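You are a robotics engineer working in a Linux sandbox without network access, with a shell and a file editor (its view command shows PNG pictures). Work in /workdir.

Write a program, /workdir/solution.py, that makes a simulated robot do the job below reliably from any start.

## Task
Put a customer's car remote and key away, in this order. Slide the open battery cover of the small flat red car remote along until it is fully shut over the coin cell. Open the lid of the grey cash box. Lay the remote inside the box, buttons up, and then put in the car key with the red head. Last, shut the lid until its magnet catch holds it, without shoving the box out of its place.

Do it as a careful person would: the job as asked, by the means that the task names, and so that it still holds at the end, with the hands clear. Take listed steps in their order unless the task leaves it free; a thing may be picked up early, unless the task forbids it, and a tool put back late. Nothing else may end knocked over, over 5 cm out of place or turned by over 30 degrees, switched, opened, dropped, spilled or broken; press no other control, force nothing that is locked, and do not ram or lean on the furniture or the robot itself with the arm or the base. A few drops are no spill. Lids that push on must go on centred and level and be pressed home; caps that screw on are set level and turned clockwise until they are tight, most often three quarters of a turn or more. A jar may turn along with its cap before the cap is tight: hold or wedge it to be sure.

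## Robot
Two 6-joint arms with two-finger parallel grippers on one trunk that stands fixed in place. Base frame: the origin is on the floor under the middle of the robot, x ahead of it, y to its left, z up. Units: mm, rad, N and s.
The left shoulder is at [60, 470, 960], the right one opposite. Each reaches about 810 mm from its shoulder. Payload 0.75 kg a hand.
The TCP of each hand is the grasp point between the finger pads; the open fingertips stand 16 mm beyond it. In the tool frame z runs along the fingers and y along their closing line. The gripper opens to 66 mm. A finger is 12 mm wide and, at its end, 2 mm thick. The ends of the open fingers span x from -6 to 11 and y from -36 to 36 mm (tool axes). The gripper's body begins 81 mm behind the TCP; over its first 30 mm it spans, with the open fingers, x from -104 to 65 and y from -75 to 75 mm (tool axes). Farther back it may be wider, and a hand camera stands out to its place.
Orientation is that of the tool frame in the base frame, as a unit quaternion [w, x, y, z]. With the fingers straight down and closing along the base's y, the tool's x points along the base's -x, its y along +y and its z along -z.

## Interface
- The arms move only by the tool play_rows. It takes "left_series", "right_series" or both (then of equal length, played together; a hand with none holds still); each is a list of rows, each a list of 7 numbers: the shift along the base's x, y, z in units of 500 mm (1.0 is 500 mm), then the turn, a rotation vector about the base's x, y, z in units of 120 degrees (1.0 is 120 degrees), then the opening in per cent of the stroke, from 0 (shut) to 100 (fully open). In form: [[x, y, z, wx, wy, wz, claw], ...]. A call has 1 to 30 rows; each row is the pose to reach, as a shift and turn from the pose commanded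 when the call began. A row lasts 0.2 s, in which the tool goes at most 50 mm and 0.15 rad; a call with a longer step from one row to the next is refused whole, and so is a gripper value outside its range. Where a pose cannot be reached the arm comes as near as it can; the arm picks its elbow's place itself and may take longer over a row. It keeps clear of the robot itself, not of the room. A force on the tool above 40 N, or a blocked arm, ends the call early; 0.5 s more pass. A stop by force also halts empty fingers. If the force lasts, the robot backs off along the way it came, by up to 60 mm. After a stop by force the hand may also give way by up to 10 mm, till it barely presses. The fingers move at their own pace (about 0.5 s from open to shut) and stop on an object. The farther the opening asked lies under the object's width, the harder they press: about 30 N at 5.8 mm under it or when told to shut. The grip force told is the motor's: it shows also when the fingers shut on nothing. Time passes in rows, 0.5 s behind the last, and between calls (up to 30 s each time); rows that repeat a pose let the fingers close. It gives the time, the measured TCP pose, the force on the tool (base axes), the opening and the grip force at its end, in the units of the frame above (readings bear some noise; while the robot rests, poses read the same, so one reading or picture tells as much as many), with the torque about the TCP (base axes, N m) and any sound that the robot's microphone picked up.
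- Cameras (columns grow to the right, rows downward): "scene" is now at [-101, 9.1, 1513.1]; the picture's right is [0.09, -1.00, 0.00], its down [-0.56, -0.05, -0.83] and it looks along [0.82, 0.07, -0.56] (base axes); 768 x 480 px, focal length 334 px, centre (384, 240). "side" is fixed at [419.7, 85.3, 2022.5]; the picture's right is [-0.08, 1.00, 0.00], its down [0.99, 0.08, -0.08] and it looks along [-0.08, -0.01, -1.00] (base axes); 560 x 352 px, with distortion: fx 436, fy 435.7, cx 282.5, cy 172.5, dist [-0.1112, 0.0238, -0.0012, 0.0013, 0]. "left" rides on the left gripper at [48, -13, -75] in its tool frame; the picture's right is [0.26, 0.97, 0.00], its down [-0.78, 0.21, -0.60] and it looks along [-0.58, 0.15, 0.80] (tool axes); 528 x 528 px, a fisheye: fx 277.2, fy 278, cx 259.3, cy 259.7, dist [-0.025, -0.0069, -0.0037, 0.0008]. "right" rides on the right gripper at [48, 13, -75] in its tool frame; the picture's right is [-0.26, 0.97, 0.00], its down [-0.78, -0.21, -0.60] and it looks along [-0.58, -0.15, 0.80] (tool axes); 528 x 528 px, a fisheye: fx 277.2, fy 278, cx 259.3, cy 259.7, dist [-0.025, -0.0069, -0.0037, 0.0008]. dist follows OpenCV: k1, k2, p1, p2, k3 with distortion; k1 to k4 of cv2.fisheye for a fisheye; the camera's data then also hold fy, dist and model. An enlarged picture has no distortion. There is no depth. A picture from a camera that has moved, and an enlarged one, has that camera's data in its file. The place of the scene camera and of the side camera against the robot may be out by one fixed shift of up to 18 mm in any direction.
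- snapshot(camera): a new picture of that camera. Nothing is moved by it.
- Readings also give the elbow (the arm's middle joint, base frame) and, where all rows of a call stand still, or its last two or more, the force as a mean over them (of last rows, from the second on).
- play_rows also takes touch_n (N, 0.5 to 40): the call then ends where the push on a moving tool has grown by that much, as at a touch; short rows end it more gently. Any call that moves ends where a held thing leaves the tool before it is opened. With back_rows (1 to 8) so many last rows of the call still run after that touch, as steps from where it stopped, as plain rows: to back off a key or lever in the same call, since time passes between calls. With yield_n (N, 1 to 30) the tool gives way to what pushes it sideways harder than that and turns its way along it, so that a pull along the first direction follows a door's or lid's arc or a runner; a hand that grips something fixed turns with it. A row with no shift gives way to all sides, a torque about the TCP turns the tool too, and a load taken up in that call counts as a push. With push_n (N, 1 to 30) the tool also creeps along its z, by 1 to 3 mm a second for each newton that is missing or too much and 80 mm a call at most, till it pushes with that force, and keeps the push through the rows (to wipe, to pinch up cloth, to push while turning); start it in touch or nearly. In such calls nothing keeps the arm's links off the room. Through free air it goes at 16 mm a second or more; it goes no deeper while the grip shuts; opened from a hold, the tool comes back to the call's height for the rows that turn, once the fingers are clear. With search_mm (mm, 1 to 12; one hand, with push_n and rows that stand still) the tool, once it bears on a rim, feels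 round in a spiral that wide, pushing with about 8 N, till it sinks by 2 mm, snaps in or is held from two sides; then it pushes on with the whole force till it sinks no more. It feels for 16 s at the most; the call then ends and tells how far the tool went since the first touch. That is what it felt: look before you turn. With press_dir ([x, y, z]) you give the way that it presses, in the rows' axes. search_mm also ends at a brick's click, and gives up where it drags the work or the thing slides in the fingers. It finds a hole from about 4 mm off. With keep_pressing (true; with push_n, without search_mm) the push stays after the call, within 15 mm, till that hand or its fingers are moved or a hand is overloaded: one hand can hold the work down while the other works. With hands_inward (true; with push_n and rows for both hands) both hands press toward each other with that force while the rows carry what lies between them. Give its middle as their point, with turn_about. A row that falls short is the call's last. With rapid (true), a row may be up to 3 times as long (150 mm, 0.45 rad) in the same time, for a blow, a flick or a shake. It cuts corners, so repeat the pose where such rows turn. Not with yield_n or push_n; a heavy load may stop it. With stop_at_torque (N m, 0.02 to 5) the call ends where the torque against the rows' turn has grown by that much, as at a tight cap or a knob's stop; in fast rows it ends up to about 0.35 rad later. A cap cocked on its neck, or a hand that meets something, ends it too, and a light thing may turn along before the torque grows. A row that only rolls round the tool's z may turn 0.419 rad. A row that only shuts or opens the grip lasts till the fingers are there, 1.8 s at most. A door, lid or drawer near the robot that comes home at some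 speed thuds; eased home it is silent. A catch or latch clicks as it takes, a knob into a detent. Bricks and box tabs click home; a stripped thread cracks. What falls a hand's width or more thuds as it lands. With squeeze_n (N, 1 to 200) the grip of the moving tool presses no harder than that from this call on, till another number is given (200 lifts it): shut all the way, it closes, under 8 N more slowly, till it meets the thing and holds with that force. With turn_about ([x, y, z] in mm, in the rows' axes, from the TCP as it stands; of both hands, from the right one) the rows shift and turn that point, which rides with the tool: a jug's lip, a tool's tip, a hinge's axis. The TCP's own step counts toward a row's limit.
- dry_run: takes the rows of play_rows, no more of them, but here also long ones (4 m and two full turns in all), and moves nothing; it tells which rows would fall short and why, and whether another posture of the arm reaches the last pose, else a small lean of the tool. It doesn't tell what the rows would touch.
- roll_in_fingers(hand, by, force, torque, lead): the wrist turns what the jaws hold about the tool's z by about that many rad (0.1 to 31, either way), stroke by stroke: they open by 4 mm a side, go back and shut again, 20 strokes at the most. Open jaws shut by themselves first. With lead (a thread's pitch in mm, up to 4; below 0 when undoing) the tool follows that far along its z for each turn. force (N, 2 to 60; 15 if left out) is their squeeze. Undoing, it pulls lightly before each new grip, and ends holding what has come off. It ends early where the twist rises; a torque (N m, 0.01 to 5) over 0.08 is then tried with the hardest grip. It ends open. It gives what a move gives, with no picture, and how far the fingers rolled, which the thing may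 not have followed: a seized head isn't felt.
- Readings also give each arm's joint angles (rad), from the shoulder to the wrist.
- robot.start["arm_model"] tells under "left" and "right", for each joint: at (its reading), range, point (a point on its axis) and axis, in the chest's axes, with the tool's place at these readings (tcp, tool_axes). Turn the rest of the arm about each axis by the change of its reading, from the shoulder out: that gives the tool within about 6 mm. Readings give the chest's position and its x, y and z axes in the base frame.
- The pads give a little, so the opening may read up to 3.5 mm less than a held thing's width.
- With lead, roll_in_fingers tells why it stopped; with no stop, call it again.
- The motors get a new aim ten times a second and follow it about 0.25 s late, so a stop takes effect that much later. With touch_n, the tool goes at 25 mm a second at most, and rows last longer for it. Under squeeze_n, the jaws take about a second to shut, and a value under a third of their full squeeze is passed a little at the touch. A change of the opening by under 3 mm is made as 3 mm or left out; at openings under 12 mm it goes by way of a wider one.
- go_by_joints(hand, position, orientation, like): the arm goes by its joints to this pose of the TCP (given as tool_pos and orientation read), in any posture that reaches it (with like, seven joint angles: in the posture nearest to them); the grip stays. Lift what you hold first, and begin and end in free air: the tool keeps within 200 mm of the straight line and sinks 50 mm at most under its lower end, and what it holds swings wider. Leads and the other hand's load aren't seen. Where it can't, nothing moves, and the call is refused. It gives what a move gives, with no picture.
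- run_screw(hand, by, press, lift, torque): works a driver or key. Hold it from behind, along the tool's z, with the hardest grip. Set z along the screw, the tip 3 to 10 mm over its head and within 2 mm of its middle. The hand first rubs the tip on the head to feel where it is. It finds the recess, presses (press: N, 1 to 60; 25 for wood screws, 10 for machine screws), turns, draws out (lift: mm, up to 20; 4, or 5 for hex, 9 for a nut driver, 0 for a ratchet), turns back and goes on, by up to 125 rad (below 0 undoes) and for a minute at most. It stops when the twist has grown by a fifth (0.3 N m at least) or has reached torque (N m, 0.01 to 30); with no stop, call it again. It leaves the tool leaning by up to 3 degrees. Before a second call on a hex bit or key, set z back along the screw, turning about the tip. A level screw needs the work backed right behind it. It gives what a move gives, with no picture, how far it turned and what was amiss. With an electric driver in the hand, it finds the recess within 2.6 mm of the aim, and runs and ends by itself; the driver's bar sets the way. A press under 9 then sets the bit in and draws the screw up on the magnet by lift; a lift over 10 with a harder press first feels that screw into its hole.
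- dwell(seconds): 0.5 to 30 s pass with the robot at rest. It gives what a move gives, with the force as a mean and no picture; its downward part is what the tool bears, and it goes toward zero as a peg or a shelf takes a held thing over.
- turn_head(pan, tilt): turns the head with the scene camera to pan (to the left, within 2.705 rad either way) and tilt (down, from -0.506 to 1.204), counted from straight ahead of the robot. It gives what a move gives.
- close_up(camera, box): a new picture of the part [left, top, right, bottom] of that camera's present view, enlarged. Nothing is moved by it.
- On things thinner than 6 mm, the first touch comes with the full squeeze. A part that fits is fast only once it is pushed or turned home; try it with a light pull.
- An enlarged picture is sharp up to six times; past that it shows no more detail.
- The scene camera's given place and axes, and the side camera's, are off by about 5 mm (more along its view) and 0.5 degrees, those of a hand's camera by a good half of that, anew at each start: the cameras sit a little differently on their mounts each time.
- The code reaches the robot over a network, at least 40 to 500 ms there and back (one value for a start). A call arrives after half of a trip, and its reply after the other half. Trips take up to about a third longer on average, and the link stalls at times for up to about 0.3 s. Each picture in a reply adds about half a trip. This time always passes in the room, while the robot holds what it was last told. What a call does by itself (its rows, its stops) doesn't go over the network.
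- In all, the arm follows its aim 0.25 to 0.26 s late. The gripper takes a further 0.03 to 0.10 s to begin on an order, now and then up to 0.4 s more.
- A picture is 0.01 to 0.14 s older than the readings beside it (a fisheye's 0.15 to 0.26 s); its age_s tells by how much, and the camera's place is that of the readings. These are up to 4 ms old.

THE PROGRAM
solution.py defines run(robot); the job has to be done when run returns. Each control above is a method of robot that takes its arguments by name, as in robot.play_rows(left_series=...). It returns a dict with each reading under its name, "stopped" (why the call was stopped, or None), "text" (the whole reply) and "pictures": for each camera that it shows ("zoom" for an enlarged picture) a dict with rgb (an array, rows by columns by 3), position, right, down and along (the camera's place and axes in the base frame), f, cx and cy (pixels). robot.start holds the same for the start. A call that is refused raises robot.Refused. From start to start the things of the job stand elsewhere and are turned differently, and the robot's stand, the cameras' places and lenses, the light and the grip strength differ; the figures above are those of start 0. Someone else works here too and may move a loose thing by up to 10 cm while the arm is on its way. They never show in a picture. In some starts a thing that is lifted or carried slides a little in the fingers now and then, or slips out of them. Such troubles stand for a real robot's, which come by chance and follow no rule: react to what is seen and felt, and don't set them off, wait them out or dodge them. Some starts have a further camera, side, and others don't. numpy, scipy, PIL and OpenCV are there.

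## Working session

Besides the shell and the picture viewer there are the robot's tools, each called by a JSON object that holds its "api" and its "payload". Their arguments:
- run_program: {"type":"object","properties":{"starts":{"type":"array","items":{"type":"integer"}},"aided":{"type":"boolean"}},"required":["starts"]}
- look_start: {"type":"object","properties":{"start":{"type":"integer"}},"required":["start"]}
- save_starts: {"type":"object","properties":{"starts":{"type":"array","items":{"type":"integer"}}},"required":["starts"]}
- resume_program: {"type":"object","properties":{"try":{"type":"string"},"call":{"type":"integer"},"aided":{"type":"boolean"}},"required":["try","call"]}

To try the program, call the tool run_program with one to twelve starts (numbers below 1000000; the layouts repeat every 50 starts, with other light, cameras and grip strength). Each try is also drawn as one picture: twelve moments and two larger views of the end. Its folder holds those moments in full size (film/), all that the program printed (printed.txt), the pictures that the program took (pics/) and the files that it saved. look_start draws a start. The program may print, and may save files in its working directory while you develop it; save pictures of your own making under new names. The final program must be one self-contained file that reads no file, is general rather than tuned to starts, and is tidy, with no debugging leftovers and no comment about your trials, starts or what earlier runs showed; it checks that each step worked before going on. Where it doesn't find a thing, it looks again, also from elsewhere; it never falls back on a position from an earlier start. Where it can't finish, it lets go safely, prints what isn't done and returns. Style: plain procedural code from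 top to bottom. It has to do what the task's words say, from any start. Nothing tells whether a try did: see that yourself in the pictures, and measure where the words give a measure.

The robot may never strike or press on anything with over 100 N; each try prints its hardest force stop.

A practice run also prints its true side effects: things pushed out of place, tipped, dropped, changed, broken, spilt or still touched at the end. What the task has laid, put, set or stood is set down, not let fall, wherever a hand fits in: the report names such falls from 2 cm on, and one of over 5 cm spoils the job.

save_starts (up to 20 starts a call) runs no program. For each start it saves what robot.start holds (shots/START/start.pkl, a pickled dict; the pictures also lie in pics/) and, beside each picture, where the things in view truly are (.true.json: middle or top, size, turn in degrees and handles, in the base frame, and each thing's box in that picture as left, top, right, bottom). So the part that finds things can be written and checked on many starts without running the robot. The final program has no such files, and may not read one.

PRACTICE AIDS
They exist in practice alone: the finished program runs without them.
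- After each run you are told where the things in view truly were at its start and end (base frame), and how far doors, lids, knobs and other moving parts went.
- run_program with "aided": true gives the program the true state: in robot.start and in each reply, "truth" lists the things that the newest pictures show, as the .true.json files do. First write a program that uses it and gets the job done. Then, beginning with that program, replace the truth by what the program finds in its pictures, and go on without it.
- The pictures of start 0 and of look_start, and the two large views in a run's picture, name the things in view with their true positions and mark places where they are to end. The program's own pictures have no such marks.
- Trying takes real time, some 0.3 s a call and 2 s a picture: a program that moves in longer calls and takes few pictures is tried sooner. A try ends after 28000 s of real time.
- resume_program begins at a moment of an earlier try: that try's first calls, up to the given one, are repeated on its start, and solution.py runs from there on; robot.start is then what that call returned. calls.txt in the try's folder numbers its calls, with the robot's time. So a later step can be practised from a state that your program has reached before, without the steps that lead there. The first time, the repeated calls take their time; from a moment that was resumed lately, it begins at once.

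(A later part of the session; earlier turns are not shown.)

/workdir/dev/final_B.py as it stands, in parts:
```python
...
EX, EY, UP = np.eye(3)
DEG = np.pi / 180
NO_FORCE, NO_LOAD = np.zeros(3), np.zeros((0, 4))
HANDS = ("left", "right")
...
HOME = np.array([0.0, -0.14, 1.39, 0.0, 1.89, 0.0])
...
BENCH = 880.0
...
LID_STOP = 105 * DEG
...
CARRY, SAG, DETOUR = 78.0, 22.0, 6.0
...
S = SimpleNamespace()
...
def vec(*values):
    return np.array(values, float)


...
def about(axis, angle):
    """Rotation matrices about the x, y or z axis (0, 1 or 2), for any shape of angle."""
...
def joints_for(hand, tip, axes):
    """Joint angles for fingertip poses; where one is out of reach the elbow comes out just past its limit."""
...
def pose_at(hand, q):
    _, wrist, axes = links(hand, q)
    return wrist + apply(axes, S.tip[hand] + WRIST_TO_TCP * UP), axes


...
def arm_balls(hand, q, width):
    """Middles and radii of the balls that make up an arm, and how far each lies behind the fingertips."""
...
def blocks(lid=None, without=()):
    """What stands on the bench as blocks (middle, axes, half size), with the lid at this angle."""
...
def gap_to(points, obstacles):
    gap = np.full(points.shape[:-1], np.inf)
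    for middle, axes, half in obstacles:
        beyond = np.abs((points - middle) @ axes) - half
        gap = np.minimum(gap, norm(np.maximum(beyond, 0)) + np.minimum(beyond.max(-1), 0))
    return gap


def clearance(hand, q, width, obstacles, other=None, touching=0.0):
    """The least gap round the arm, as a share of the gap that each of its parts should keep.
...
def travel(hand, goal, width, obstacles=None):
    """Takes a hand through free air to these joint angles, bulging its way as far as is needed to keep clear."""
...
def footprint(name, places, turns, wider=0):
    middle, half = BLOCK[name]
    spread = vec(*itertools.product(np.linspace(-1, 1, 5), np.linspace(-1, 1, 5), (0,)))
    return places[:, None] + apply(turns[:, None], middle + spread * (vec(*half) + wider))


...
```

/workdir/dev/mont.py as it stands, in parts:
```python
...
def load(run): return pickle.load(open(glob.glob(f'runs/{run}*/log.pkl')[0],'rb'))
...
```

{"api": "resume_program", "payload": {"try": "073_start338", "call": 105, "aided": true}}

```text
start 338: the program ran to its end; ended at 221 s after 4 calls; force stops 0; side effects: none; picture: runs/078_start338/film.png
truly, at the start (base frame, mm): red car remote battery cover middle [384.0, -208.0, 894.0], slid to 24.0 (shut 0.0, open 24.0); cash box lid middle [445.0, -29.0, 956.0], turned to -0.0 degrees (shut 0.0, open 105.0); red car remote middle [384.0, -209.0, 886.0], turned -161.0 degrees; car key middle [346.0, 129.0, 883.0], turned -140.0 degrees; blister pack middle [450.0, 469.0, 884.0], turned -87.0 degrees; blister pack middle [451.0, 559.0, 884.0], turned -91.0 degrees; blister pack middle [451.0, 379.0, 884.0], turned -88.0 degrees; access card middle [497.0, -422.0, 883.0], turned -91.0 degrees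; access card middle [497.0, -318.0, 883.0], turned -91.0 degrees; card tray middle [530.0, -370.0, 886.0], turned -90.0 degrees; coin cell middle [391.0, -230.0, 890.0], turned -161.0 degrees; access card middle [563.0, -422.0, 883.0], turned -89.0 degrees; battery pack middle [520.0, -670.0, 906.0], turned -82.0 degrees; red car remote unlock button middle [367.0, -189.0, 896.0], slid to -0.0 (shut 0.0, open 2.0); red car remote lock button middle [385.0, -183.0, 896.0], slid to -0.0 (shut 0.0, open 2.0); access card middle [563.0, -318.0, 883.0], turned -90.0 degrees
truly, at the end (base frame, mm): red car remote battery cover middle [443.0, -49.0, 898.0], slid to 0.0 (shut 0.0, open 24.0); cash box lid middle [474.0, -151.0, 1014.0], turned to 105.0 degrees (shut 0.0, open 105.0); red car remote middle [466.0, -50.0, 890.0], turned 87.0 degrees; cash box top [464.0, -22.0, 884.0], turned -176.0 degrees; car key middle [346.0, 129.0, 883.0], turned -140.0 degrees; cash box middle [464.0, -22.0, 906.0], turned -176.0 degrees; red car remote lock button middle [489.0, -61.0, 900.0], slid to -0.0 (shut 0.0, open 2.0); red car remote unlock button middle [490.0, -42.0, 900.0], slid to -0.0 (shut 0.0, open 2.0); electronics bench cards drawer middle [426.0, -150.0, 758.0], slid to 0.0 (shut 0.0, open 330.0); access card middle [497.0, -318.0, 883.0], turned -91.0 degrees; label printer print button middle [735.0, 14.0, 933.0], slid to -0.0 (shut 0.0, open 2.0); blister pack middle [450.0, 469.0, 884.0], turned -87.0 degrees; blister pack middle [451.0, 559.0, 884.0], turned -91.0 degrees; blister pack middle [451.0, 379.0, 884.0], turned -88.0 degrees; card tray middle [530.0, -370.0, 886.0], turned -90.0 degrees; label printer middle [750.0, 50.0, 922.0], turned -90.0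 degrees
truly, parts that move: red car remote battery cover slides from 0 (shut) to 24 (open) mm: 24 at the start, 0 to 24 on the way, 0 at the end; cash box lid turns from 0 (shut) to 105 (open) degrees: -0 at the start, -0 to 105 on the way, 105 at the end; red car remote unlock button slides from 0 (shut) to 2 (open) mm: -0 at the start, -0 to -0 on the way, -0 at the end; red car remote lock button slides from 0 (shut) to 2 (open) mm: -0 at the start, -0 to -0 on the way, -0 at the end; electronics bench cards drawer slides from 0 (shut) to 330 (open) mm: 0 at the start, 0 to 0 on the way, 0 at the end; label printer print button slides from 0 (shut) to 2 (open) mm: -0 at the start, -0 to -0 on the way, -0 at the end
[437.2, -63.1, 959.8] [0.023, 0.97, -0.059, 0.234] [0.972, 0.574, 0.0, 1.138, -0.452, 1.246, -1.943] [2.3, 0.6, -6.5]
```

{"api": "resume_program", "payload": {"try": "073_start338", "call": 96, "aided": true}}

```text
start 338: the program ran to its end; ended at 195 s after 4 calls; force stops 0; side effects: remote red is still touched; picture: runs/079_start338/film.png
truly, at the start (base frame, mm): red car remote battery cover middle [384.0, -208.0, 894.0], slid to 24.0 (shut 0.0, open 24.0); cash box lid middle [445.0, -29.0, 956.0], turned to -0.0 degrees (shut 0.0, open 105.0); red car remote middle [384.0, -209.0, 886.0], turned -161.0 degrees; car key middle [346.0, 129.0, 883.0], turned -140.0 degrees; blister pack middle [450.0, 469.0, 884.0], turned -87.0 degrees; blister pack middle [451.0, 559.0, 884.0], turned -91.0 degrees; blister pack middle [451.0, 379.0, 884.0], turned -88.0 degrees; access card middle [497.0, -422.0, 883.0], turned -91.0 degrees; access card middle [497.0, -318.0, 883.0], turned -91.0 degrees; card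 tray middle [530.0, -370.0, 886.0], turned -90.0 degrees; coin cell middle [391.0, -230.0, 890.0], turned -161.0 degrees; access card middle [563.0, -422.0, 883.0], turned -89.0 degrees; battery pack middle [520.0, -670.0, 906.0], turned -82.0 degrees; red car remote unlock button middle [367.0, -189.0, 896.0], slid to -0.0 (shut 0.0, open 2.0); red car remote lock button middle [385.0, -183.0, 896.0], slid to -0.0 (shut 0.0, open 2.0); access card middle [563.0, -318.0, 883.0], turned -90.0 degrees
truly, at the end (base frame, mm): red car remote battery cover middle [398.0, -244.0, 973.0], slid to 0.0 (shut 0.0, open 24.0); cash box lid middle [485.0, -165.0, 1014.0], turned to 105.0 degrees (shut 0.0, open 105.0); red car remote middle [390.0, -222.0, 965.0], turned -161.0 degrees; cash box top [458.0, -38.0, 884.0], turned -168.0 degrees; car key middle [346.0, 129.0, 883.0], turned -140.0 degrees; red car remote unlock button middle [374.0, -203.0, 974.0], slid to -0.0 (shut 0.0, open 2.0); red car remote lock button middle [392.0, -197.0, 974.0], slid to -0.0 (shut 0.0, open 2.0); access card middle [497.0, -318.0, 883.0], turned -91.0 degrees; access card middle [563.0, -318.0, 883.0], turned -90.0 degrees; card tray middle [530.0, -370.0, 886.0], turned -90.0 degrees; cash box middle [458.0, -38.0, 906.0], turned -168.0 degrees; electronics bench cards drawer middle [426.0, -150.0, 758.0], slid to 0.0 (shut 0.0, open 330.0); access card middle [497.0, -422.0, 883.0], turned -91.0 degrees; access card middle [563.0, -422.0, 883.0], turned -89.0 degrees; blister pack middle [450.0, 469.0, 884.0], turned -87.0 degrees; blister pack middle [451.0, 559.0, 884.0], turned -91.0 degrees
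truly, parts that move: red car remote battery cover slides from 0 (shut) to 24 (open) mm: 24 at the start, 0 to 24 on the way, 0 at the end; cash box lid turns from 0 (shut) to 105 (open) degrees: -0 at the start, -0 to 105 on the way, 105 at the end; red car remote unlock button slides from 0 (shut) to 2 (open) mm: -0 at the start, -0 to -0 on the way, -0 at the end; red car remote lock button slides from 0 (shut) to 2 (open) mm: -0 at the start, -0 to -0 on the way, -0 at the end; electronics bench cards drawer slides from 0 (shut) to 330 (open) mm: 0 at the start, 0 to 0 on the way, 0 at the end
[397.5, -231.7, 981.7] [-0.287, 0.558, 0.754, 0.194] [0.295, 0.202, 0.0, 1.738, 0.735, 1.323, 1.333] [0.7, 0.4, -7.5]
```

{"api": "resume_program", "payload": {"try": "073_start338", "call": 106, "aided": true}}

```text
start 338: the program ran to its end; ended at 228 s after 4 calls; force stops 0; side effects: none; picture: runs/080_start338/film.png
truly, at the start (base frame, mm): red car remote battery cover middle [384.0, -208.0, 894.0], slid to 24.0 (shut 0.0, open 24.0); cash box lid middle [445.0, -29.0, 956.0], turned to -0.0 degrees (shut 0.0, open 105.0); red car remote middle [384.0, -209.0, 886.0], turned -161.0 degrees; car key middle [346.0, 129.0, 883.0], turned -140.0 degrees; blister pack middle [450.0, 469.0, 884.0], turned -87.0 degrees; blister pack middle [451.0, 559.0, 884.0], turned -91.0 degrees; blister pack middle [451.0, 379.0, 884.0], turned -88.0 degrees; access card middle [497.0, -422.0, 883.0], turned -91.0 degrees; access card middle [497.0, -318.0, 883.0], turned -91.0 degrees; card tray middle [530.0, -370.0, 886.0], turned -90.0 degrees; coin cell middle [391.0, -230.0, 890.0], turned -161.0 degrees; access card middle [563.0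, -422.0, 883.0], turned -89.0 degrees; battery pack middle [520.0, -670.0, 906.0], turned -82.0 degrees; red car remote unlock button middle [367.0, -189.0, 896.0], slid to -0.0 (shut 0.0, open 2.0); red car remote lock button middle [385.0, -183.0, 896.0], slid to -0.0 (shut 0.0, open 2.0); access card middle [563.0, -318.0, 883.0], turned -90.0 degrees
truly, at the end (base frame, mm): red car remote battery cover middle [420.0, -87.0, 898.0], slid to 0.0 (shut 0.0, open 24.0); cash box lid middle [468.0, -184.0, 1014.0], turned to 105.0 degrees (shut 0.0, open 105.0); red car remote middle [442.0, -85.0, 890.0], turned 97.0 degrees; cash box top [435.0, -58.0, 884.0], turned -165.0 degrees; car key middle [346.0, 129.0, 883.0], turned -140.0 degrees; blister pack middle [450.0, 469.0, 884.0], turned -87.0 degrees; access card middle [497.0, -318.0, 883.0], turned -91.0 degrees; blister pack middle [451.0, 559.0, 884.0], turned -91.0 degrees; blister pack middle [451.0, 379.0, 884.0], turned -88.0 degrees; access card middle [497.0, -422.0, 883.0], turned -91.0 degrees; card tray middle [530.0, -370.0, 886.0], turned -90.0 degrees; access card middle [563.0, -318.0, 883.0], turned -90.0 degrees; access card middle [563.0, -422.0, 883.0], turned -89.0 degrees; red car remote lock button middle [467.0, -91.0, 900.0], slid to -0.0 (shut 0.0, open 2.0); red car remote unlock button middle [465.0, -72.0, 900.0], slid to -0.0 (shut 0.0, open 2.0); cash box middle [435.0, -58.0, 906.0], turned -165.0 degrees
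truly, parts that move: red car remote battery cover slides from 0 (shut) to 24 (open) mm: 24 at the start, 0 to 24 on the way, 0 at the end; cash box lid turns from 0 (shut) to 105 (open) degrees: -0 at the start, -0 to 105 on the way, 105 at the end; red car remote unlock button slides from 0 (shut) to 2 (open) mm: -0 at the start, -0 to -0 on the way, -0 at the end; red car remote lock button slides from 0 (shut) to 2 (open) mm: -0 at the start, -0 to -0 on the way, -0 at the end; electronics bench cards drawer slides from 0 (shut) to 330 (open) mm: 0 at the start, 0 to 0 on the way, 0 at the end; label printer print button slides from 0 (shut) to 2 (open) mm: -0 at the start, -0 to -0 on the way, -0 at the end
[332.1, -325.6, 1161.1] [0.078, -0.501, 0.861, -0.043] [0.546, -0.223, 0.0, 1.484, -0.091, 1.728, -0.531] [10.6, 7.0, 8.2]
```

```bash
cd /workdir && tail -12 src/b_arm.py; ls runs/079_start338/pics runs/080_start338/pics | tail -30; ls dev | tail -30; cat dev/shove.py | head -40
```

```text
        travel(hand, HOME, STROKE, obstacles)
    tip, axes = pose_at(hand, HOME)
    if 25 < norm(read_tip(hand) - tip) < 120:
        place, (x, y, z, w) = tcp_pose(hand, tip, axes)[0], Rotation.from_matrix(axes).as_quat().tolist()
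        S.reply = S.robot.go_by_joints(hand=hand, position=place.tolist(), orientation=[w, x, y, z])
        S.command[hand] = (place, axes, S.command[hand][2])


def approach(hand, name, tip, axes, width):
    """Travels to a pose in a thing's frame, and makes that the thing which the hand works on."""
    S.frame[hand], S.tilt[hand] = S.things[name], np.eye(3)
    return travel(hand, joints_at(hand, name, tip, axes), width)
runs/079_start338/pics:
124_scene.json
124_scene.png
125_side.json
125_side.png
126_right.json
126_right.png

runs/080_start338/pics:
138_scene.json
138_scene.png
139_side.json
139_side.png
140_right.json
140_right.png
t28.py
t29.py
t3.py
t30.py
t31.py
t32.py
t33.py
t34.py
t4.py
t5.py
t6.py
t7.py
t8.py
t9.py
trace.py
truth.py
views.py
vs.py
w.py
x1.py
x10.py
x11.py
x2.py
x3.py
x4.py
x5.py
x6.py
x7.py
x8.py
x9.py
import pickle,sys,glob,numpy as np
for run in sys.argv[1:]:
  for f in sorted(glob.glob(f'/workdir/runs/{run}/log.pkl')):
    L=pickle.load(open(f,'rb')); out=[]; p0=None; last=None
    for tag,p,r in L:
        l=r['T'].get('cash box lid')
        if not l: continue
        ex=-np.array(l['axis']); ey=np.cross([0,0,1],ex); c=np.array(l['pivot'])-86.5*ey
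        if p0 is None: p0,a0,last=c,np.column_stack([ex,ey]),np.zeros(2)
        d=(c-p0)@a0
        if np.linalg.norm(d-last)>3: out.append(f"{tag}@{r['clock']:.0f}:({d[0]:.0f},{d[1]:.0f})"); last=d
    print(f.split('/')[-2],' '.join(out))
```

```bash
cd /workdir && cat > dev/t40.py <<'EOF'
import sys; src=open('/workdir/dev/final_B.py').read(); exec(src)
np.set_printoptions(suppress=True,precision=1,linewidth=220)
S.tip={h:vec(0,0,16) for h in HANDS}; S.load={h:NO_LOAD for h in HANDS}; S.lid=LID_STOP
S.command={h:(0,0,30) for h in HANDS}
def setq(h,q):
    global read_joints
    Q[h]=np.array(q)
Q={'left':HOME}
read_joints=lambda h:Q[h]
def follow(hand,joints,widths,**k):
    global J; J=joints
def show(hand,w,things):
    S.things=things; ob=blocks()
    m,r,b=arm_balls(hand,J,w)
    g=np.stack([gap_to(m,[o])-r for o in ob],-1)
    for i in range(0,len(J),2):
        k,o=np.unravel_index(g[i].argmin(),g[i].shape)
        print(i,np.round(J[i],2).tolist(),pose_at(hand,J[i])[0],'gap',round(g[i].min()),'ball',k,'beh',b[k],'ob',o,'clr',round(float(clearance(hand,J[i],w,ob)),2))
box=lambda x,y,a:(vec(x,y,BENCH),about(2,a*DEG))
key=(vec(346,129,BENCH),about(2,-140*DEG))
Q['right']=vec(0.295,0.202,1.738,0.735,1.323,1.333)
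tip,ax=pose_at('right',Q['right']); print(tip,ax)
rem=(vec(390,-222,958),about(2,-161*DEG))
pts=footprint('remote',rem[0][None],rem[1][None])[0,::2]-SAG*UP
S.load['right']=np.column_stack([(pts-tip)@ax,np.full(len(pts),10.5)])
S.things={'box':box(458,-38,-168),'key':key}
travel('right',vec(0.972,0.54,1.16,-0.452,1.26,-1.943),30); show('right',30,S.things)
S.load['right']=NO_LOAD
print('home')
Q['right']=vec(0.972,0.574,1.138,-0.452,1.246,-1.943)
S.things={'box':box(458,-38,-168),'key':key}
travel('right',HOME,66,blocks()+blocks(0.0)); show('right',60,S.things); print('true'); show('right',60,{'box':box(464,-22,-176),'key':key})
EOF
OMP_NUM_THREADS=1 python3 dev/t40.py
```

```text
[ 339.2 -238.4  987.4] [[-0.2  1.  -0.2]
 [ 0.7  0.3  0.6]
 [ 0.7 -0.  -0.8]]
0 [0.32, 0.16, 1.76, 0.74, 1.32, 1.33] [ 325.4 -233.9  994.5] gap -23 ball 48 beh 63.56747495009268 ob 5 clr -2.66
2 [0.37, 0.07, 1.81, 0.74, 1.32, 1.33] [ 297.3 -226.8 1007.1] gap -1 ball 49 beh 34.28167401372386 ob 5 clr -0.15
4 [0.42, -0.01, 1.87, 0.74, 1.32, 1.33] [ 268.7 -222.2 1017.8] gap 15 ball 49 beh 34.28167401372386 ob 5 clr 2.4
6 [0.48, -0.1, 1.91, 0.73, 1.32, 1.32] [ 239.7 -219.8 1026.4] gap 32 ball 50 beh 4.99587307735506 ob 5 clr 4.01
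8 [0.54, -0.18, 1.96, 0.71, 1.32, 1.27] [ 210.5 -219.9 1032.7] gap 54 ball 50 beh 4.99587307735506 ob 5 clr 5.8
10 [0.63, -0.26, 1.99, 0.66, 1.32, 1.14] [ 181.9 -222.8 1036.1] gap 80 ball 50 beh 4.99587307735506 ob 5 clr 7.89
12 [0.67, -0.26, 1.97, 0.6, 1.32, 0.97] [ 180.3 -223.3 1034.9] gap 87 ball 50 beh 4.99587307735506 ob 5 clr 6.65
14 [0.7, -0.24, 1.94, 0.54, 1.31, 0.8] [ 184.5 -222.5 1033.4] gap 83 ball 43 beh 139.0 ob 5 clr 5.36
16 [0.74, -0.23, 1.91, 0.48, 1.31, 0.63] [ 189.2 -221.3 1032.6] gap 72 ball 43 beh 139.0 ob 5 clr 4.63
18 [0.77, -0.21, 1.88, 0.42, 1.31, 0.46] [ 194.4 -219.6 1032.4] gap 71 ball 42 beh 139.0 ob 5 clr 4.6
20 [0.81, -0.19, 1.85, 0.36, 1.3, 0.29] [ 199.9 -217.2 1032.9] gap 74 ball 42 beh 139.0 ob 5 clr 4.76
22 [0.85, -0.17, 1.82, 0.3, 1.3, 0.12] [ 205.6 -214.2 1034.1] gap 82 ball 42 beh 139.0 ob 5 clr 5.29
24 [0.88, -0.16, 1.79, 0.23, 1.3, -0.05] [ 211.6 -210.6 1036.1] gap 99 ball 42 beh 139.0 ob 5 clr 6.36
26 [0.92, -0.14, 1.76, 0.17, 1.29, -0.22] [ 217.6 -206.2 1038.7] gap 94 ball 24 beh 109.0 ob 5 clr 7.34
28 [0.95, -0.12, 1.73, 0.11, 1.29, -0.39] [ 223.6 -201.2 1042.1] gap 90 ball 24 beh 109.0 ob 5 clr 7.05
30 [0.99, -0.1, 1.7, 0.05, 1.29, -0.56] [ 229.5 -195.3 1046.2] gap 91 ball 24 beh 109.0 ob 5 clr 7.07
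32 [1.02, -0.09, 1.67, -0.01, 1.28, -0.73] [ 235.2 -188.8 1051.1] gap 94 ball 30 beh 109.0 ob 5 clr 7.33
34 [1.06, -0.07, 1.64, -0.07, 1.28, -0.9] [ 240.6 -181.5 1056.7] gap 95 ball 18 beh 50.0 ob 5 clr 7.87
36 [1.09, -0.05, 1.61, -0.14, 1.28, -1.07] [ 245.5 -173.6 1063.1] gap 96 ball 18 beh 50.0 ob 5 clr 8.87
38 [1.13, -0.03, 1.58, -0.2, 1.27, -1.24] [ 250.  -165.  1070.2] gap 92 ball 58 beh 63.84633406544357 ob 5 clr 9.21
40 [1.16, -0.02, 1.55, -0.26, 1.27, -1.41] [ 253.8 -155.7 1078. ] gap 77 ball 58 beh 63.84633406544357 ob 5 clr 8.86
42 [1.2, 0.0, 1.52, -0.32, 1.27, -1.58] [ 256.9 -145.9 1086.5] gap 64 ball 58 beh 63.84633406544357 ob 5 clr 7.36
44 [1.22, 0.03, 1.49, -0.38, 1.26, -1.74] [ 262.1 -135.1 1093.5] gap 51 ball 53 beh 63.70690450776814 ob 5 clr 5.85
46 [1.2, 0.11, 1.43, -0.42, 1.26, -1.84] [ 284.4 -121.5 1086.7] gap 24 ball 48 beh 63.56747495009268 ob 5 clr 2.71
48 [1.17, 0.2, 1.37, -0.44, 1.26, -1.91] [ 308.2 -111.2 1075.2] gap -4 ball 48 beh 63.56747495009268 ob 5 clr -0.49
50 [1.12, 0.28, 1.31, -0.45, 1.26, -1.94] [ 333.7 -105.6 1058.6] gap -21 ball 48 beh 63.56747495009268 ob 5 clr -2.44
52 [1.07, 0.37, 1.26, -0.45, 1.26, -1.94] [ 360.4 -104.3 1038.2] gap -18 ball 51 beh 48.994289260745994 ob 5 clr -2.42
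54 [1.02, 0.45, 1.21, -0.45, 1.26, -1.94] [ 387.3 -106.  1015.8] gap -18 ball 53 beh 63.70690450776814 ob 5 clr -2.53
56 [0.97, 0.54, 1.16, -0.45, 1.26, -1.94] [ 414.  -110.6  991.8] gap -18 ball 58 beh 63.84633406544357 ob 5 clr -3.84
home
0 [1.04, 0.55, 1.14, -0.45, 1.25, -1.94] [394.  -81.  993.5] gap 36 ball 35 beh 109.0 ob 5 clr 2.83
2 [1.17, 0.5, 1.14, -0.45, 1.25, -1.93] [ 339.1  -44.8 1018.3] gap 81 ball 1 beh 1.5 ob 1 clr 6.84
4 [1.16, 0.39, 1.17, -0.4, 1.32, -1.72] [ 323.2  -68.7 1054. ] gap 83 ball 6 beh 50.0 ob 5 clr 7.75
6 [1.03, 0.3, 1.2, -0.34, 1.4, -1.46] [ 346.3 -129.5 1076.6] gap 38 ball 0 beh 1.5 ob 5 clr 6.03
8 [0.9, 0.2, 1.23, -0.28, 1.49, -1.21] [ 356.8 -189.8 1097. ] gap 12 ball 12 beh 1.5 ob 5 clr 3.96
10 [0.77, 0.11, 1.27, -0.22, 1.58, -0.95] [ 355.6 -247.1 1115.4] gap 41 ball 13 beh 1.5 ob 5 clr 8.6
12 [0.65, 0.01, 1.3, -0.16, 1.66, -0.69] [ 343.8 -299.4 1131.7] gap 94 ball 1 beh 1.5 ob 5 clr 10.15
14 [0.52, -0.08, 1.33, -0.1, 1.75, -0.43] [ 323.1 -345.3 1145.9] gap 135 ball 1 beh 1.5 ob 5 clr 12.03
16 [0.39, -0.18, 1.37, -0.04, 1.83, -0.17] [ 295.1 -383.3 1157.9] gap 175 ball 1 beh 1.5 ob 5 clr 13.68
18 [0.26, -0.2, 1.38, -0.01, 1.88, -0.04] [ 286.6 -412.3 1158.4] gap 197 ball 3 beh 15.0 ob 5 clr 14.43
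20 [0.13, -0.18, 1.39, 0.0, 1.89, 0.0] [ 292.4 -439.9 1151.8] gap 211 ball 5 beh 30.0 ob 5 clr 14.71
22 [0.0, -0.14, 1.39, 0.0, 1.89, 0.0] [ 302.4 -470.  1141.5] gap 229 ball 5 beh 30.0 ob 5 clr 14.87
true
0 [1.04, 0.55, 1.14, -0.45, 1.25, -1.94] [394.  -81.  993.5] gap 5 ball 35 beh 109.0 ob 5 clr 0.35
2 [1.17, 0.5, 1.14, -0.45, 1.25, -1.93] [ 339.1  -44.8 1018.3] gap 53 ball 6 beh 50.0 ob 5 clr 4.38
4 [1.16, 0.39, 1.17, -0.4, 1.32, -1.72] [ 323.2  -68.7 1054. ] gap 52 ball 6 beh 50.0 ob 5 clr 5.87
6 [1.03, 0.3, 1.2, -0.34, 1.4, -1.46] [ 346.3 -129.5 1076.6] gap 15 ball 0 beh 1.5 ob 5 clr 3.99
8 [0.9, 0.2, 1.23, -0.28, 1.49, -1.21] [ 356.8 -189.8 1097. ] gap 10 ball 13 beh 1.5 ob 5 clr 3.06
10 [0.77, 0.11, 1.27, -0.22, 1.58, -0.95] [ 355.6 -247.1 1115.4] gap 63 ball 13 beh 1.5 ob 5 clr 8.83
12 [0.65, 0.01, 1.3, -0.16, 1.66, -0.69] [ 343.8 -299.4 1131.7] gap 112 ball 1 beh 1.5 ob 5 clr 10.19
14 [0.52, -0.08, 1.33, -0.1, 1.75, -0.43] [ 323.1 -345.3 1145.9] gap 153 ball 3 beh 15.0 ob 5 clr 12.49
16 [0.39, -0.18, 1.37, -0.04, 1.83, -0.17] [ 295.1 -383.3 1157.9] gap 192 ball 3 beh 15.0 ob 5 clr 14.19
18 [0.26, -0.2, 1.38, -0.01, 1.88, -0.04] [ 286.6 -412.3 1158.4] gap 214 ball 5 beh 30.0 ob 5 clr 14.86
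20 [0.13, -0.18, 1.39, 0.0, 1.89, 0.0] [ 292.4 -439.9 1151.8] gap 232 ball 5 beh 30.0 ob 5 clr 14.92
22 [0.0, -0.14, 1.39, 0.0, 1.89, 0.0] [ 302.4 -470.  1141.5] gap 254 ball 5 beh 30.0 ob 5 clr 15.01
```

```bash
cd /workdir && python3 - <<'EOF'
s=open('dev/t40.py').read()
s=s.replace("Q['right']=vec(0.295,0.202,1.738,0.735,1.323,1.333)","""def jq(p,o):
    ax=Rotation.from_quat([*o[1:],o[0]]).as_matrix(); return joints_for('right',vec(*p)+ax@S.tip['right'],ax)
Q['right']=jq([397.5,-231.7,981.7],[-0.287,0.558,0.754,0.194]); G=jq([437.2,-63.1,959.8],[0.023,0.97,-0.059,0.234]); G2=jq([437.2,-63.1,975.8],[0.023,0.97,-0.059,0.234]); print(Q['right'].round(2).tolist(),G.round(2).tolist(), jq([252.5,-181.2,1045.2],[0.034,-0.275,0.944,0.178]).round(2).tolist(), jq([332.1,-325.6,1161.1],[0.078,-0.501,0.861,-0.043]).round(2).tolist())""")
s=s.replace("vec(0.972,0.54,1.16,-0.452,1.26,-1.943)","G2").replace("Q['right']=vec(0.972,0.574,1.138,-0.452,1.246,-1.943)","Q['right']=G")
s=s.replace("range(0,len(J),2)","range(0,min(len(J),16))")
open('dev/t40.py','w').write(s)
EOF
OMP_NUM_THREADS=1 python3 dev/t40.py
```

```text
[0.3, 0.4, 1.54, 0.73, 1.32, 1.34] [0.97, 0.77, 0.94, -0.45, 1.25, -1.94] [0.83, -0.01, 1.69, 0.29, 1.22, 0.2] [0.55, -0.03, 1.29, -0.09, 1.73, -0.53]
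[ 394.  -221.9  969.5] [[-0.2  1.  -0.2]
 [ 0.7  0.3  0.6]
 [ 0.6 -0.  -0.8]]
0 [0.32, 0.35, 1.57, 0.73, 1.32, 1.34] [ 380.4 -215.8  979. ] gap -23 ball 48 beh 51.8559391193529 ob 5 clr -2.96
1 [0.35, 0.31, 1.6, 0.73, 1.32, 1.34] [ 366.4 -210.3  988.1] gap -12 ball 48 beh 51.8559391193529 ob 5 clr -1.86
2 [0.37, 0.27, 1.62, 0.73, 1.32, 1.34] [ 352.2 -205.5  996.7] gap -2 ball 49 beh 22.608282844501712 ob 5 clr -0.46
3 [0.4, 0.23, 1.65, 0.73, 1.32, 1.34] [ 337.6 -201.3 1004.9] gap -2 ball 6 beh 50.0 ob 5 clr -0.23
4 [0.42, 0.18, 1.67, 0.73, 1.32, 1.34] [ 322.9 -197.8 1012.5] gap -2 ball 8 beh 70.0 ob 5 clr -0.24
5 [0.45, 0.14, 1.7, 0.73, 1.32, 1.33] [ 307.9 -194.8 1019.7] gap 10 ball 10 beh 88.0 ob 5 clr 0.91
6 [0.48, 0.1, 1.72, 0.73, 1.32, 1.32] [ 292.4 -192.3 1026.3] gap 12 ball 29 beh 109.0 ob 5 clr 0.97
7 [0.51, 0.06, 1.74, 0.72, 1.32, 1.3] [ 276.9 -190.5 1032.4] gap 15 ball 29 beh 109.0 ob 5 clr 1.18
8 [0.54, 0.01, 1.77, 0.71, 1.32, 1.27] [ 261.1 -189.1 1037.8] gap 27 ball 29 beh 109.0 ob 5 clr 2.12
9 [0.59, -0.03, 1.78, 0.69, 1.32, 1.2] [ 245.1 -188.  1042.3] gap 44 ball 29 beh 109.0 ob 5 clr 3.42
10 [0.63, -0.07, 1.8, 0.66, 1.32, 1.13] [ 229.4 -187.9 1046.6] gap 62 ball 29 beh 109.0 ob 5 clr 4.78
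11 [0.65, -0.07, 1.79, 0.63, 1.32, 1.05] [ 226.  -187.1 1046.8] gap 64 ball 43 beh 139.0 ob 5 clr 4.15
12 [0.67, -0.06, 1.77, 0.6, 1.32, 0.97] [ 227.5 -185.8 1045.7] gap 54 ball 43 beh 139.0 ob 5 clr 3.5
13 [0.69, -0.05, 1.76, 0.57, 1.32, 0.88] [ 229.  -184.4 1044.7] gap 46 ball 43 beh 139.0 ob 5 clr 2.99
14 [0.71, -0.04, 1.74, 0.54, 1.32, 0.8] [ 230.7 -182.9 1043.9] gap 42 ball 43 beh 139.0 ob 5 clr 2.71
15 [0.72, -0.03, 1.72, 0.51, 1.31, 0.71] [ 232.5 -181.3 1043.2] gap 42 ball 43 beh 139.0 ob 5 clr 2.7
home
0 [1.0, 0.72, 0.95, -0.44, 1.27, -1.89] [426.3 -56.6 964. ] gap 46 ball 1 beh 1.5 ob 2 clr 3.69
1 [0.99, 0.66, 0.98, -0.41, 1.3, -1.78] [421.6 -72.6 986.8] gap 40 ball 35 beh 109.0 ob 5 clr 3.1
2 [0.97, 0.59, 1.01, -0.39, 1.34, -1.67] [ 416.2  -89.7 1008.4] gap 31 ball 6 beh 50.0 ob 5 clr 2.53
3 [0.95, 0.53, 1.03, -0.36, 1.38, -1.55] [ 409.4 -107.2 1029.1] gap 23 ball 6 beh 50.0 ob 5 clr 2.35
4 [0.94, 0.46, 1.06, -0.34, 1.41, -1.44] [ 401.4 -124.9 1048.7] gap 16 ball 6 beh 50.0 ob 5 clr 1.75
5 [0.92, 0.4, 1.08, -0.31, 1.45, -1.33] [ 392.2 -142.9 1067.2] gap 11 ball 6 beh 50.0 ob 5 clr 1.42
6 [0.9, 0.33, 1.11, -0.28, 1.49, -1.22] [ 382.8 -162.4 1084.3] gap 4 ball 0 beh 1.5 ob 5 clr 1.28
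7 [0.85, 0.27, 1.14, -0.25, 1.53, -1.09] [ 379.  -191.  1098.2] gap 9 ball 12 beh 1.5 ob 5 clr 2.87
8 [0.78, 0.21, 1.17, -0.22, 1.57, -0.96] [ 376.4 -223.5 1109.7] gap 24 ball 1 beh 1.5 ob 5 clr 7.38
9 [0.72, 0.15, 1.2, -0.19, 1.62, -0.83] [ 370.4 -254.6 1120.3] gap 47 ball 1 beh 1.5 ob 5 clr 8.8
10 [0.65, 0.1, 1.22, -0.17, 1.65, -0.73] [ 366.5 -281.9 1126.5] gap 68 ball 1 beh 1.5 ob 5 clr 9.59
11 [0.59, 0.07, 1.24, -0.15, 1.68, -0.64] [ 364.7 -306.2 1129.5] gap 86 ball 1 beh 1.5 ob 5 clr 9.86
12 [0.52, 0.05, 1.26, -0.13, 1.7, -0.57] [ 362.1 -329.1 1131.8] gap 104 ball 3 beh 15.0 ob 5 clr 10.38
13 [0.46, 0.02, 1.28, -0.11, 1.73, -0.49] [ 357.7 -351.  1133.9] gap 121 ball 3 beh 15.0 ob 5 clr 11.11
14 [0.39, -0.01, 1.29, -0.1, 1.75, -0.41] [ 351.8 -371.8 1135.9] gap 138 ball 5 beh 30.0 ob 5 clr 11.77
15 [0.33, -0.03, 1.31, -0.08, 1.78, -0.34] [ 344.5 -391.4 1137.8] gap 154 ball 5 beh 30.0 ob 5 clr 12.34
true
0 [1.0, 0.72, 0.95, -0.44, 1.27, -1.89] [426.3 -56.6 964. ] gap 20 ball 35 beh 109.0 ob 5 clr 1.56
1 [0.99, 0.66, 0.98, -0.41, 1.3, -1.78] [421.6 -72.6 986.8] gap 11 ball 35 beh 109.0 ob 5 clr 0.83
2 [0.97, 0.59, 1.01, -0.39, 1.34, -1.67] [ 416.2  -89.7 1008.4] gap 1 ball 35 beh 109.0 ob 5 clr 0.11
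3 [0.95, 0.53, 1.03, -0.36, 1.38, -1.55] [ 409.4 -107.2 1029.1] gap -5 ball 6 beh 50.0 ob 5 clr -0.62
4 [0.94, 0.46, 1.06, -0.34, 1.41, -1.44] [ 401.4 -124.9 1048.7] gap -14 ball 6 beh 50.0 ob 5 clr -2.42
5 [0.92, 0.4, 1.08, -0.31, 1.45, -1.33] [ 392.2 -142.9 1067.2] gap -17 ball 2 beh 15.0 ob 5 clr -3.9
6 [0.9, 0.33, 1.11, -0.28, 1.49, -1.22] [ 382.8 -162.4 1084.3] gap -7 ball 1 beh 1.5 ob 5 clr -2.38
7 [0.85, 0.27, 1.14, -0.25, 1.53, -1.09] [ 379.  -191.  1098.2] gap 11 ball 1 beh 1.5 ob 5 clr 2.8
8 [0.78, 0.21, 1.17, -0.22, 1.57, -0.96] [ 376.4 -223.5 1109.7] gap 39 ball 1 beh 1.5 ob 5 clr 7.63
9 [0.72, 0.15, 1.2, -0.19, 1.62, -0.83] [ 370.4 -254.6 1120.3] gap 66 ball 1 beh 1.5 ob 5 clr 8.89
10 [0.65, 0.1, 1.22, -0.17, 1.65, -0.73] [ 366.5 -281.9 1126.5] gap 89 ball 3 beh 15.0 ob 5 clr 9.5
11 [0.59, 0.07, 1.24, -0.15, 1.68, -0.64] [ 364.7 -306.2 1129.5] gap 108 ball 3 beh 15.0 ob 5 clr 10.14
12 [0.52, 0.05, 1.26, -0.13, 1.7, -0.57] [ 362.1 -329.1 1131.8] gap 126 ball 5 beh 30.0 ob 5 clr 10.88
13 [0.46, 0.02, 1.28, -0.11, 1.73, -0.49] [ 357.7 -351.  1133.9] gap 143 ball 5 beh 30.0 ob 5 clr 11.67
14 [0.39, -0.01, 1.29, -0.1, 1.75, -0.41] [ 351.8 -371.8 1135.9] gap 160 ball 5 beh 30.0 ob 5 clr 12.38
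15 [0.33, -0.03, 1.31, -0.08, 1.78, -0.34] [ 344.5 -391.4 1137.8] gap 177 ball 5 beh 30.0 ob 5 clr 13.01
```

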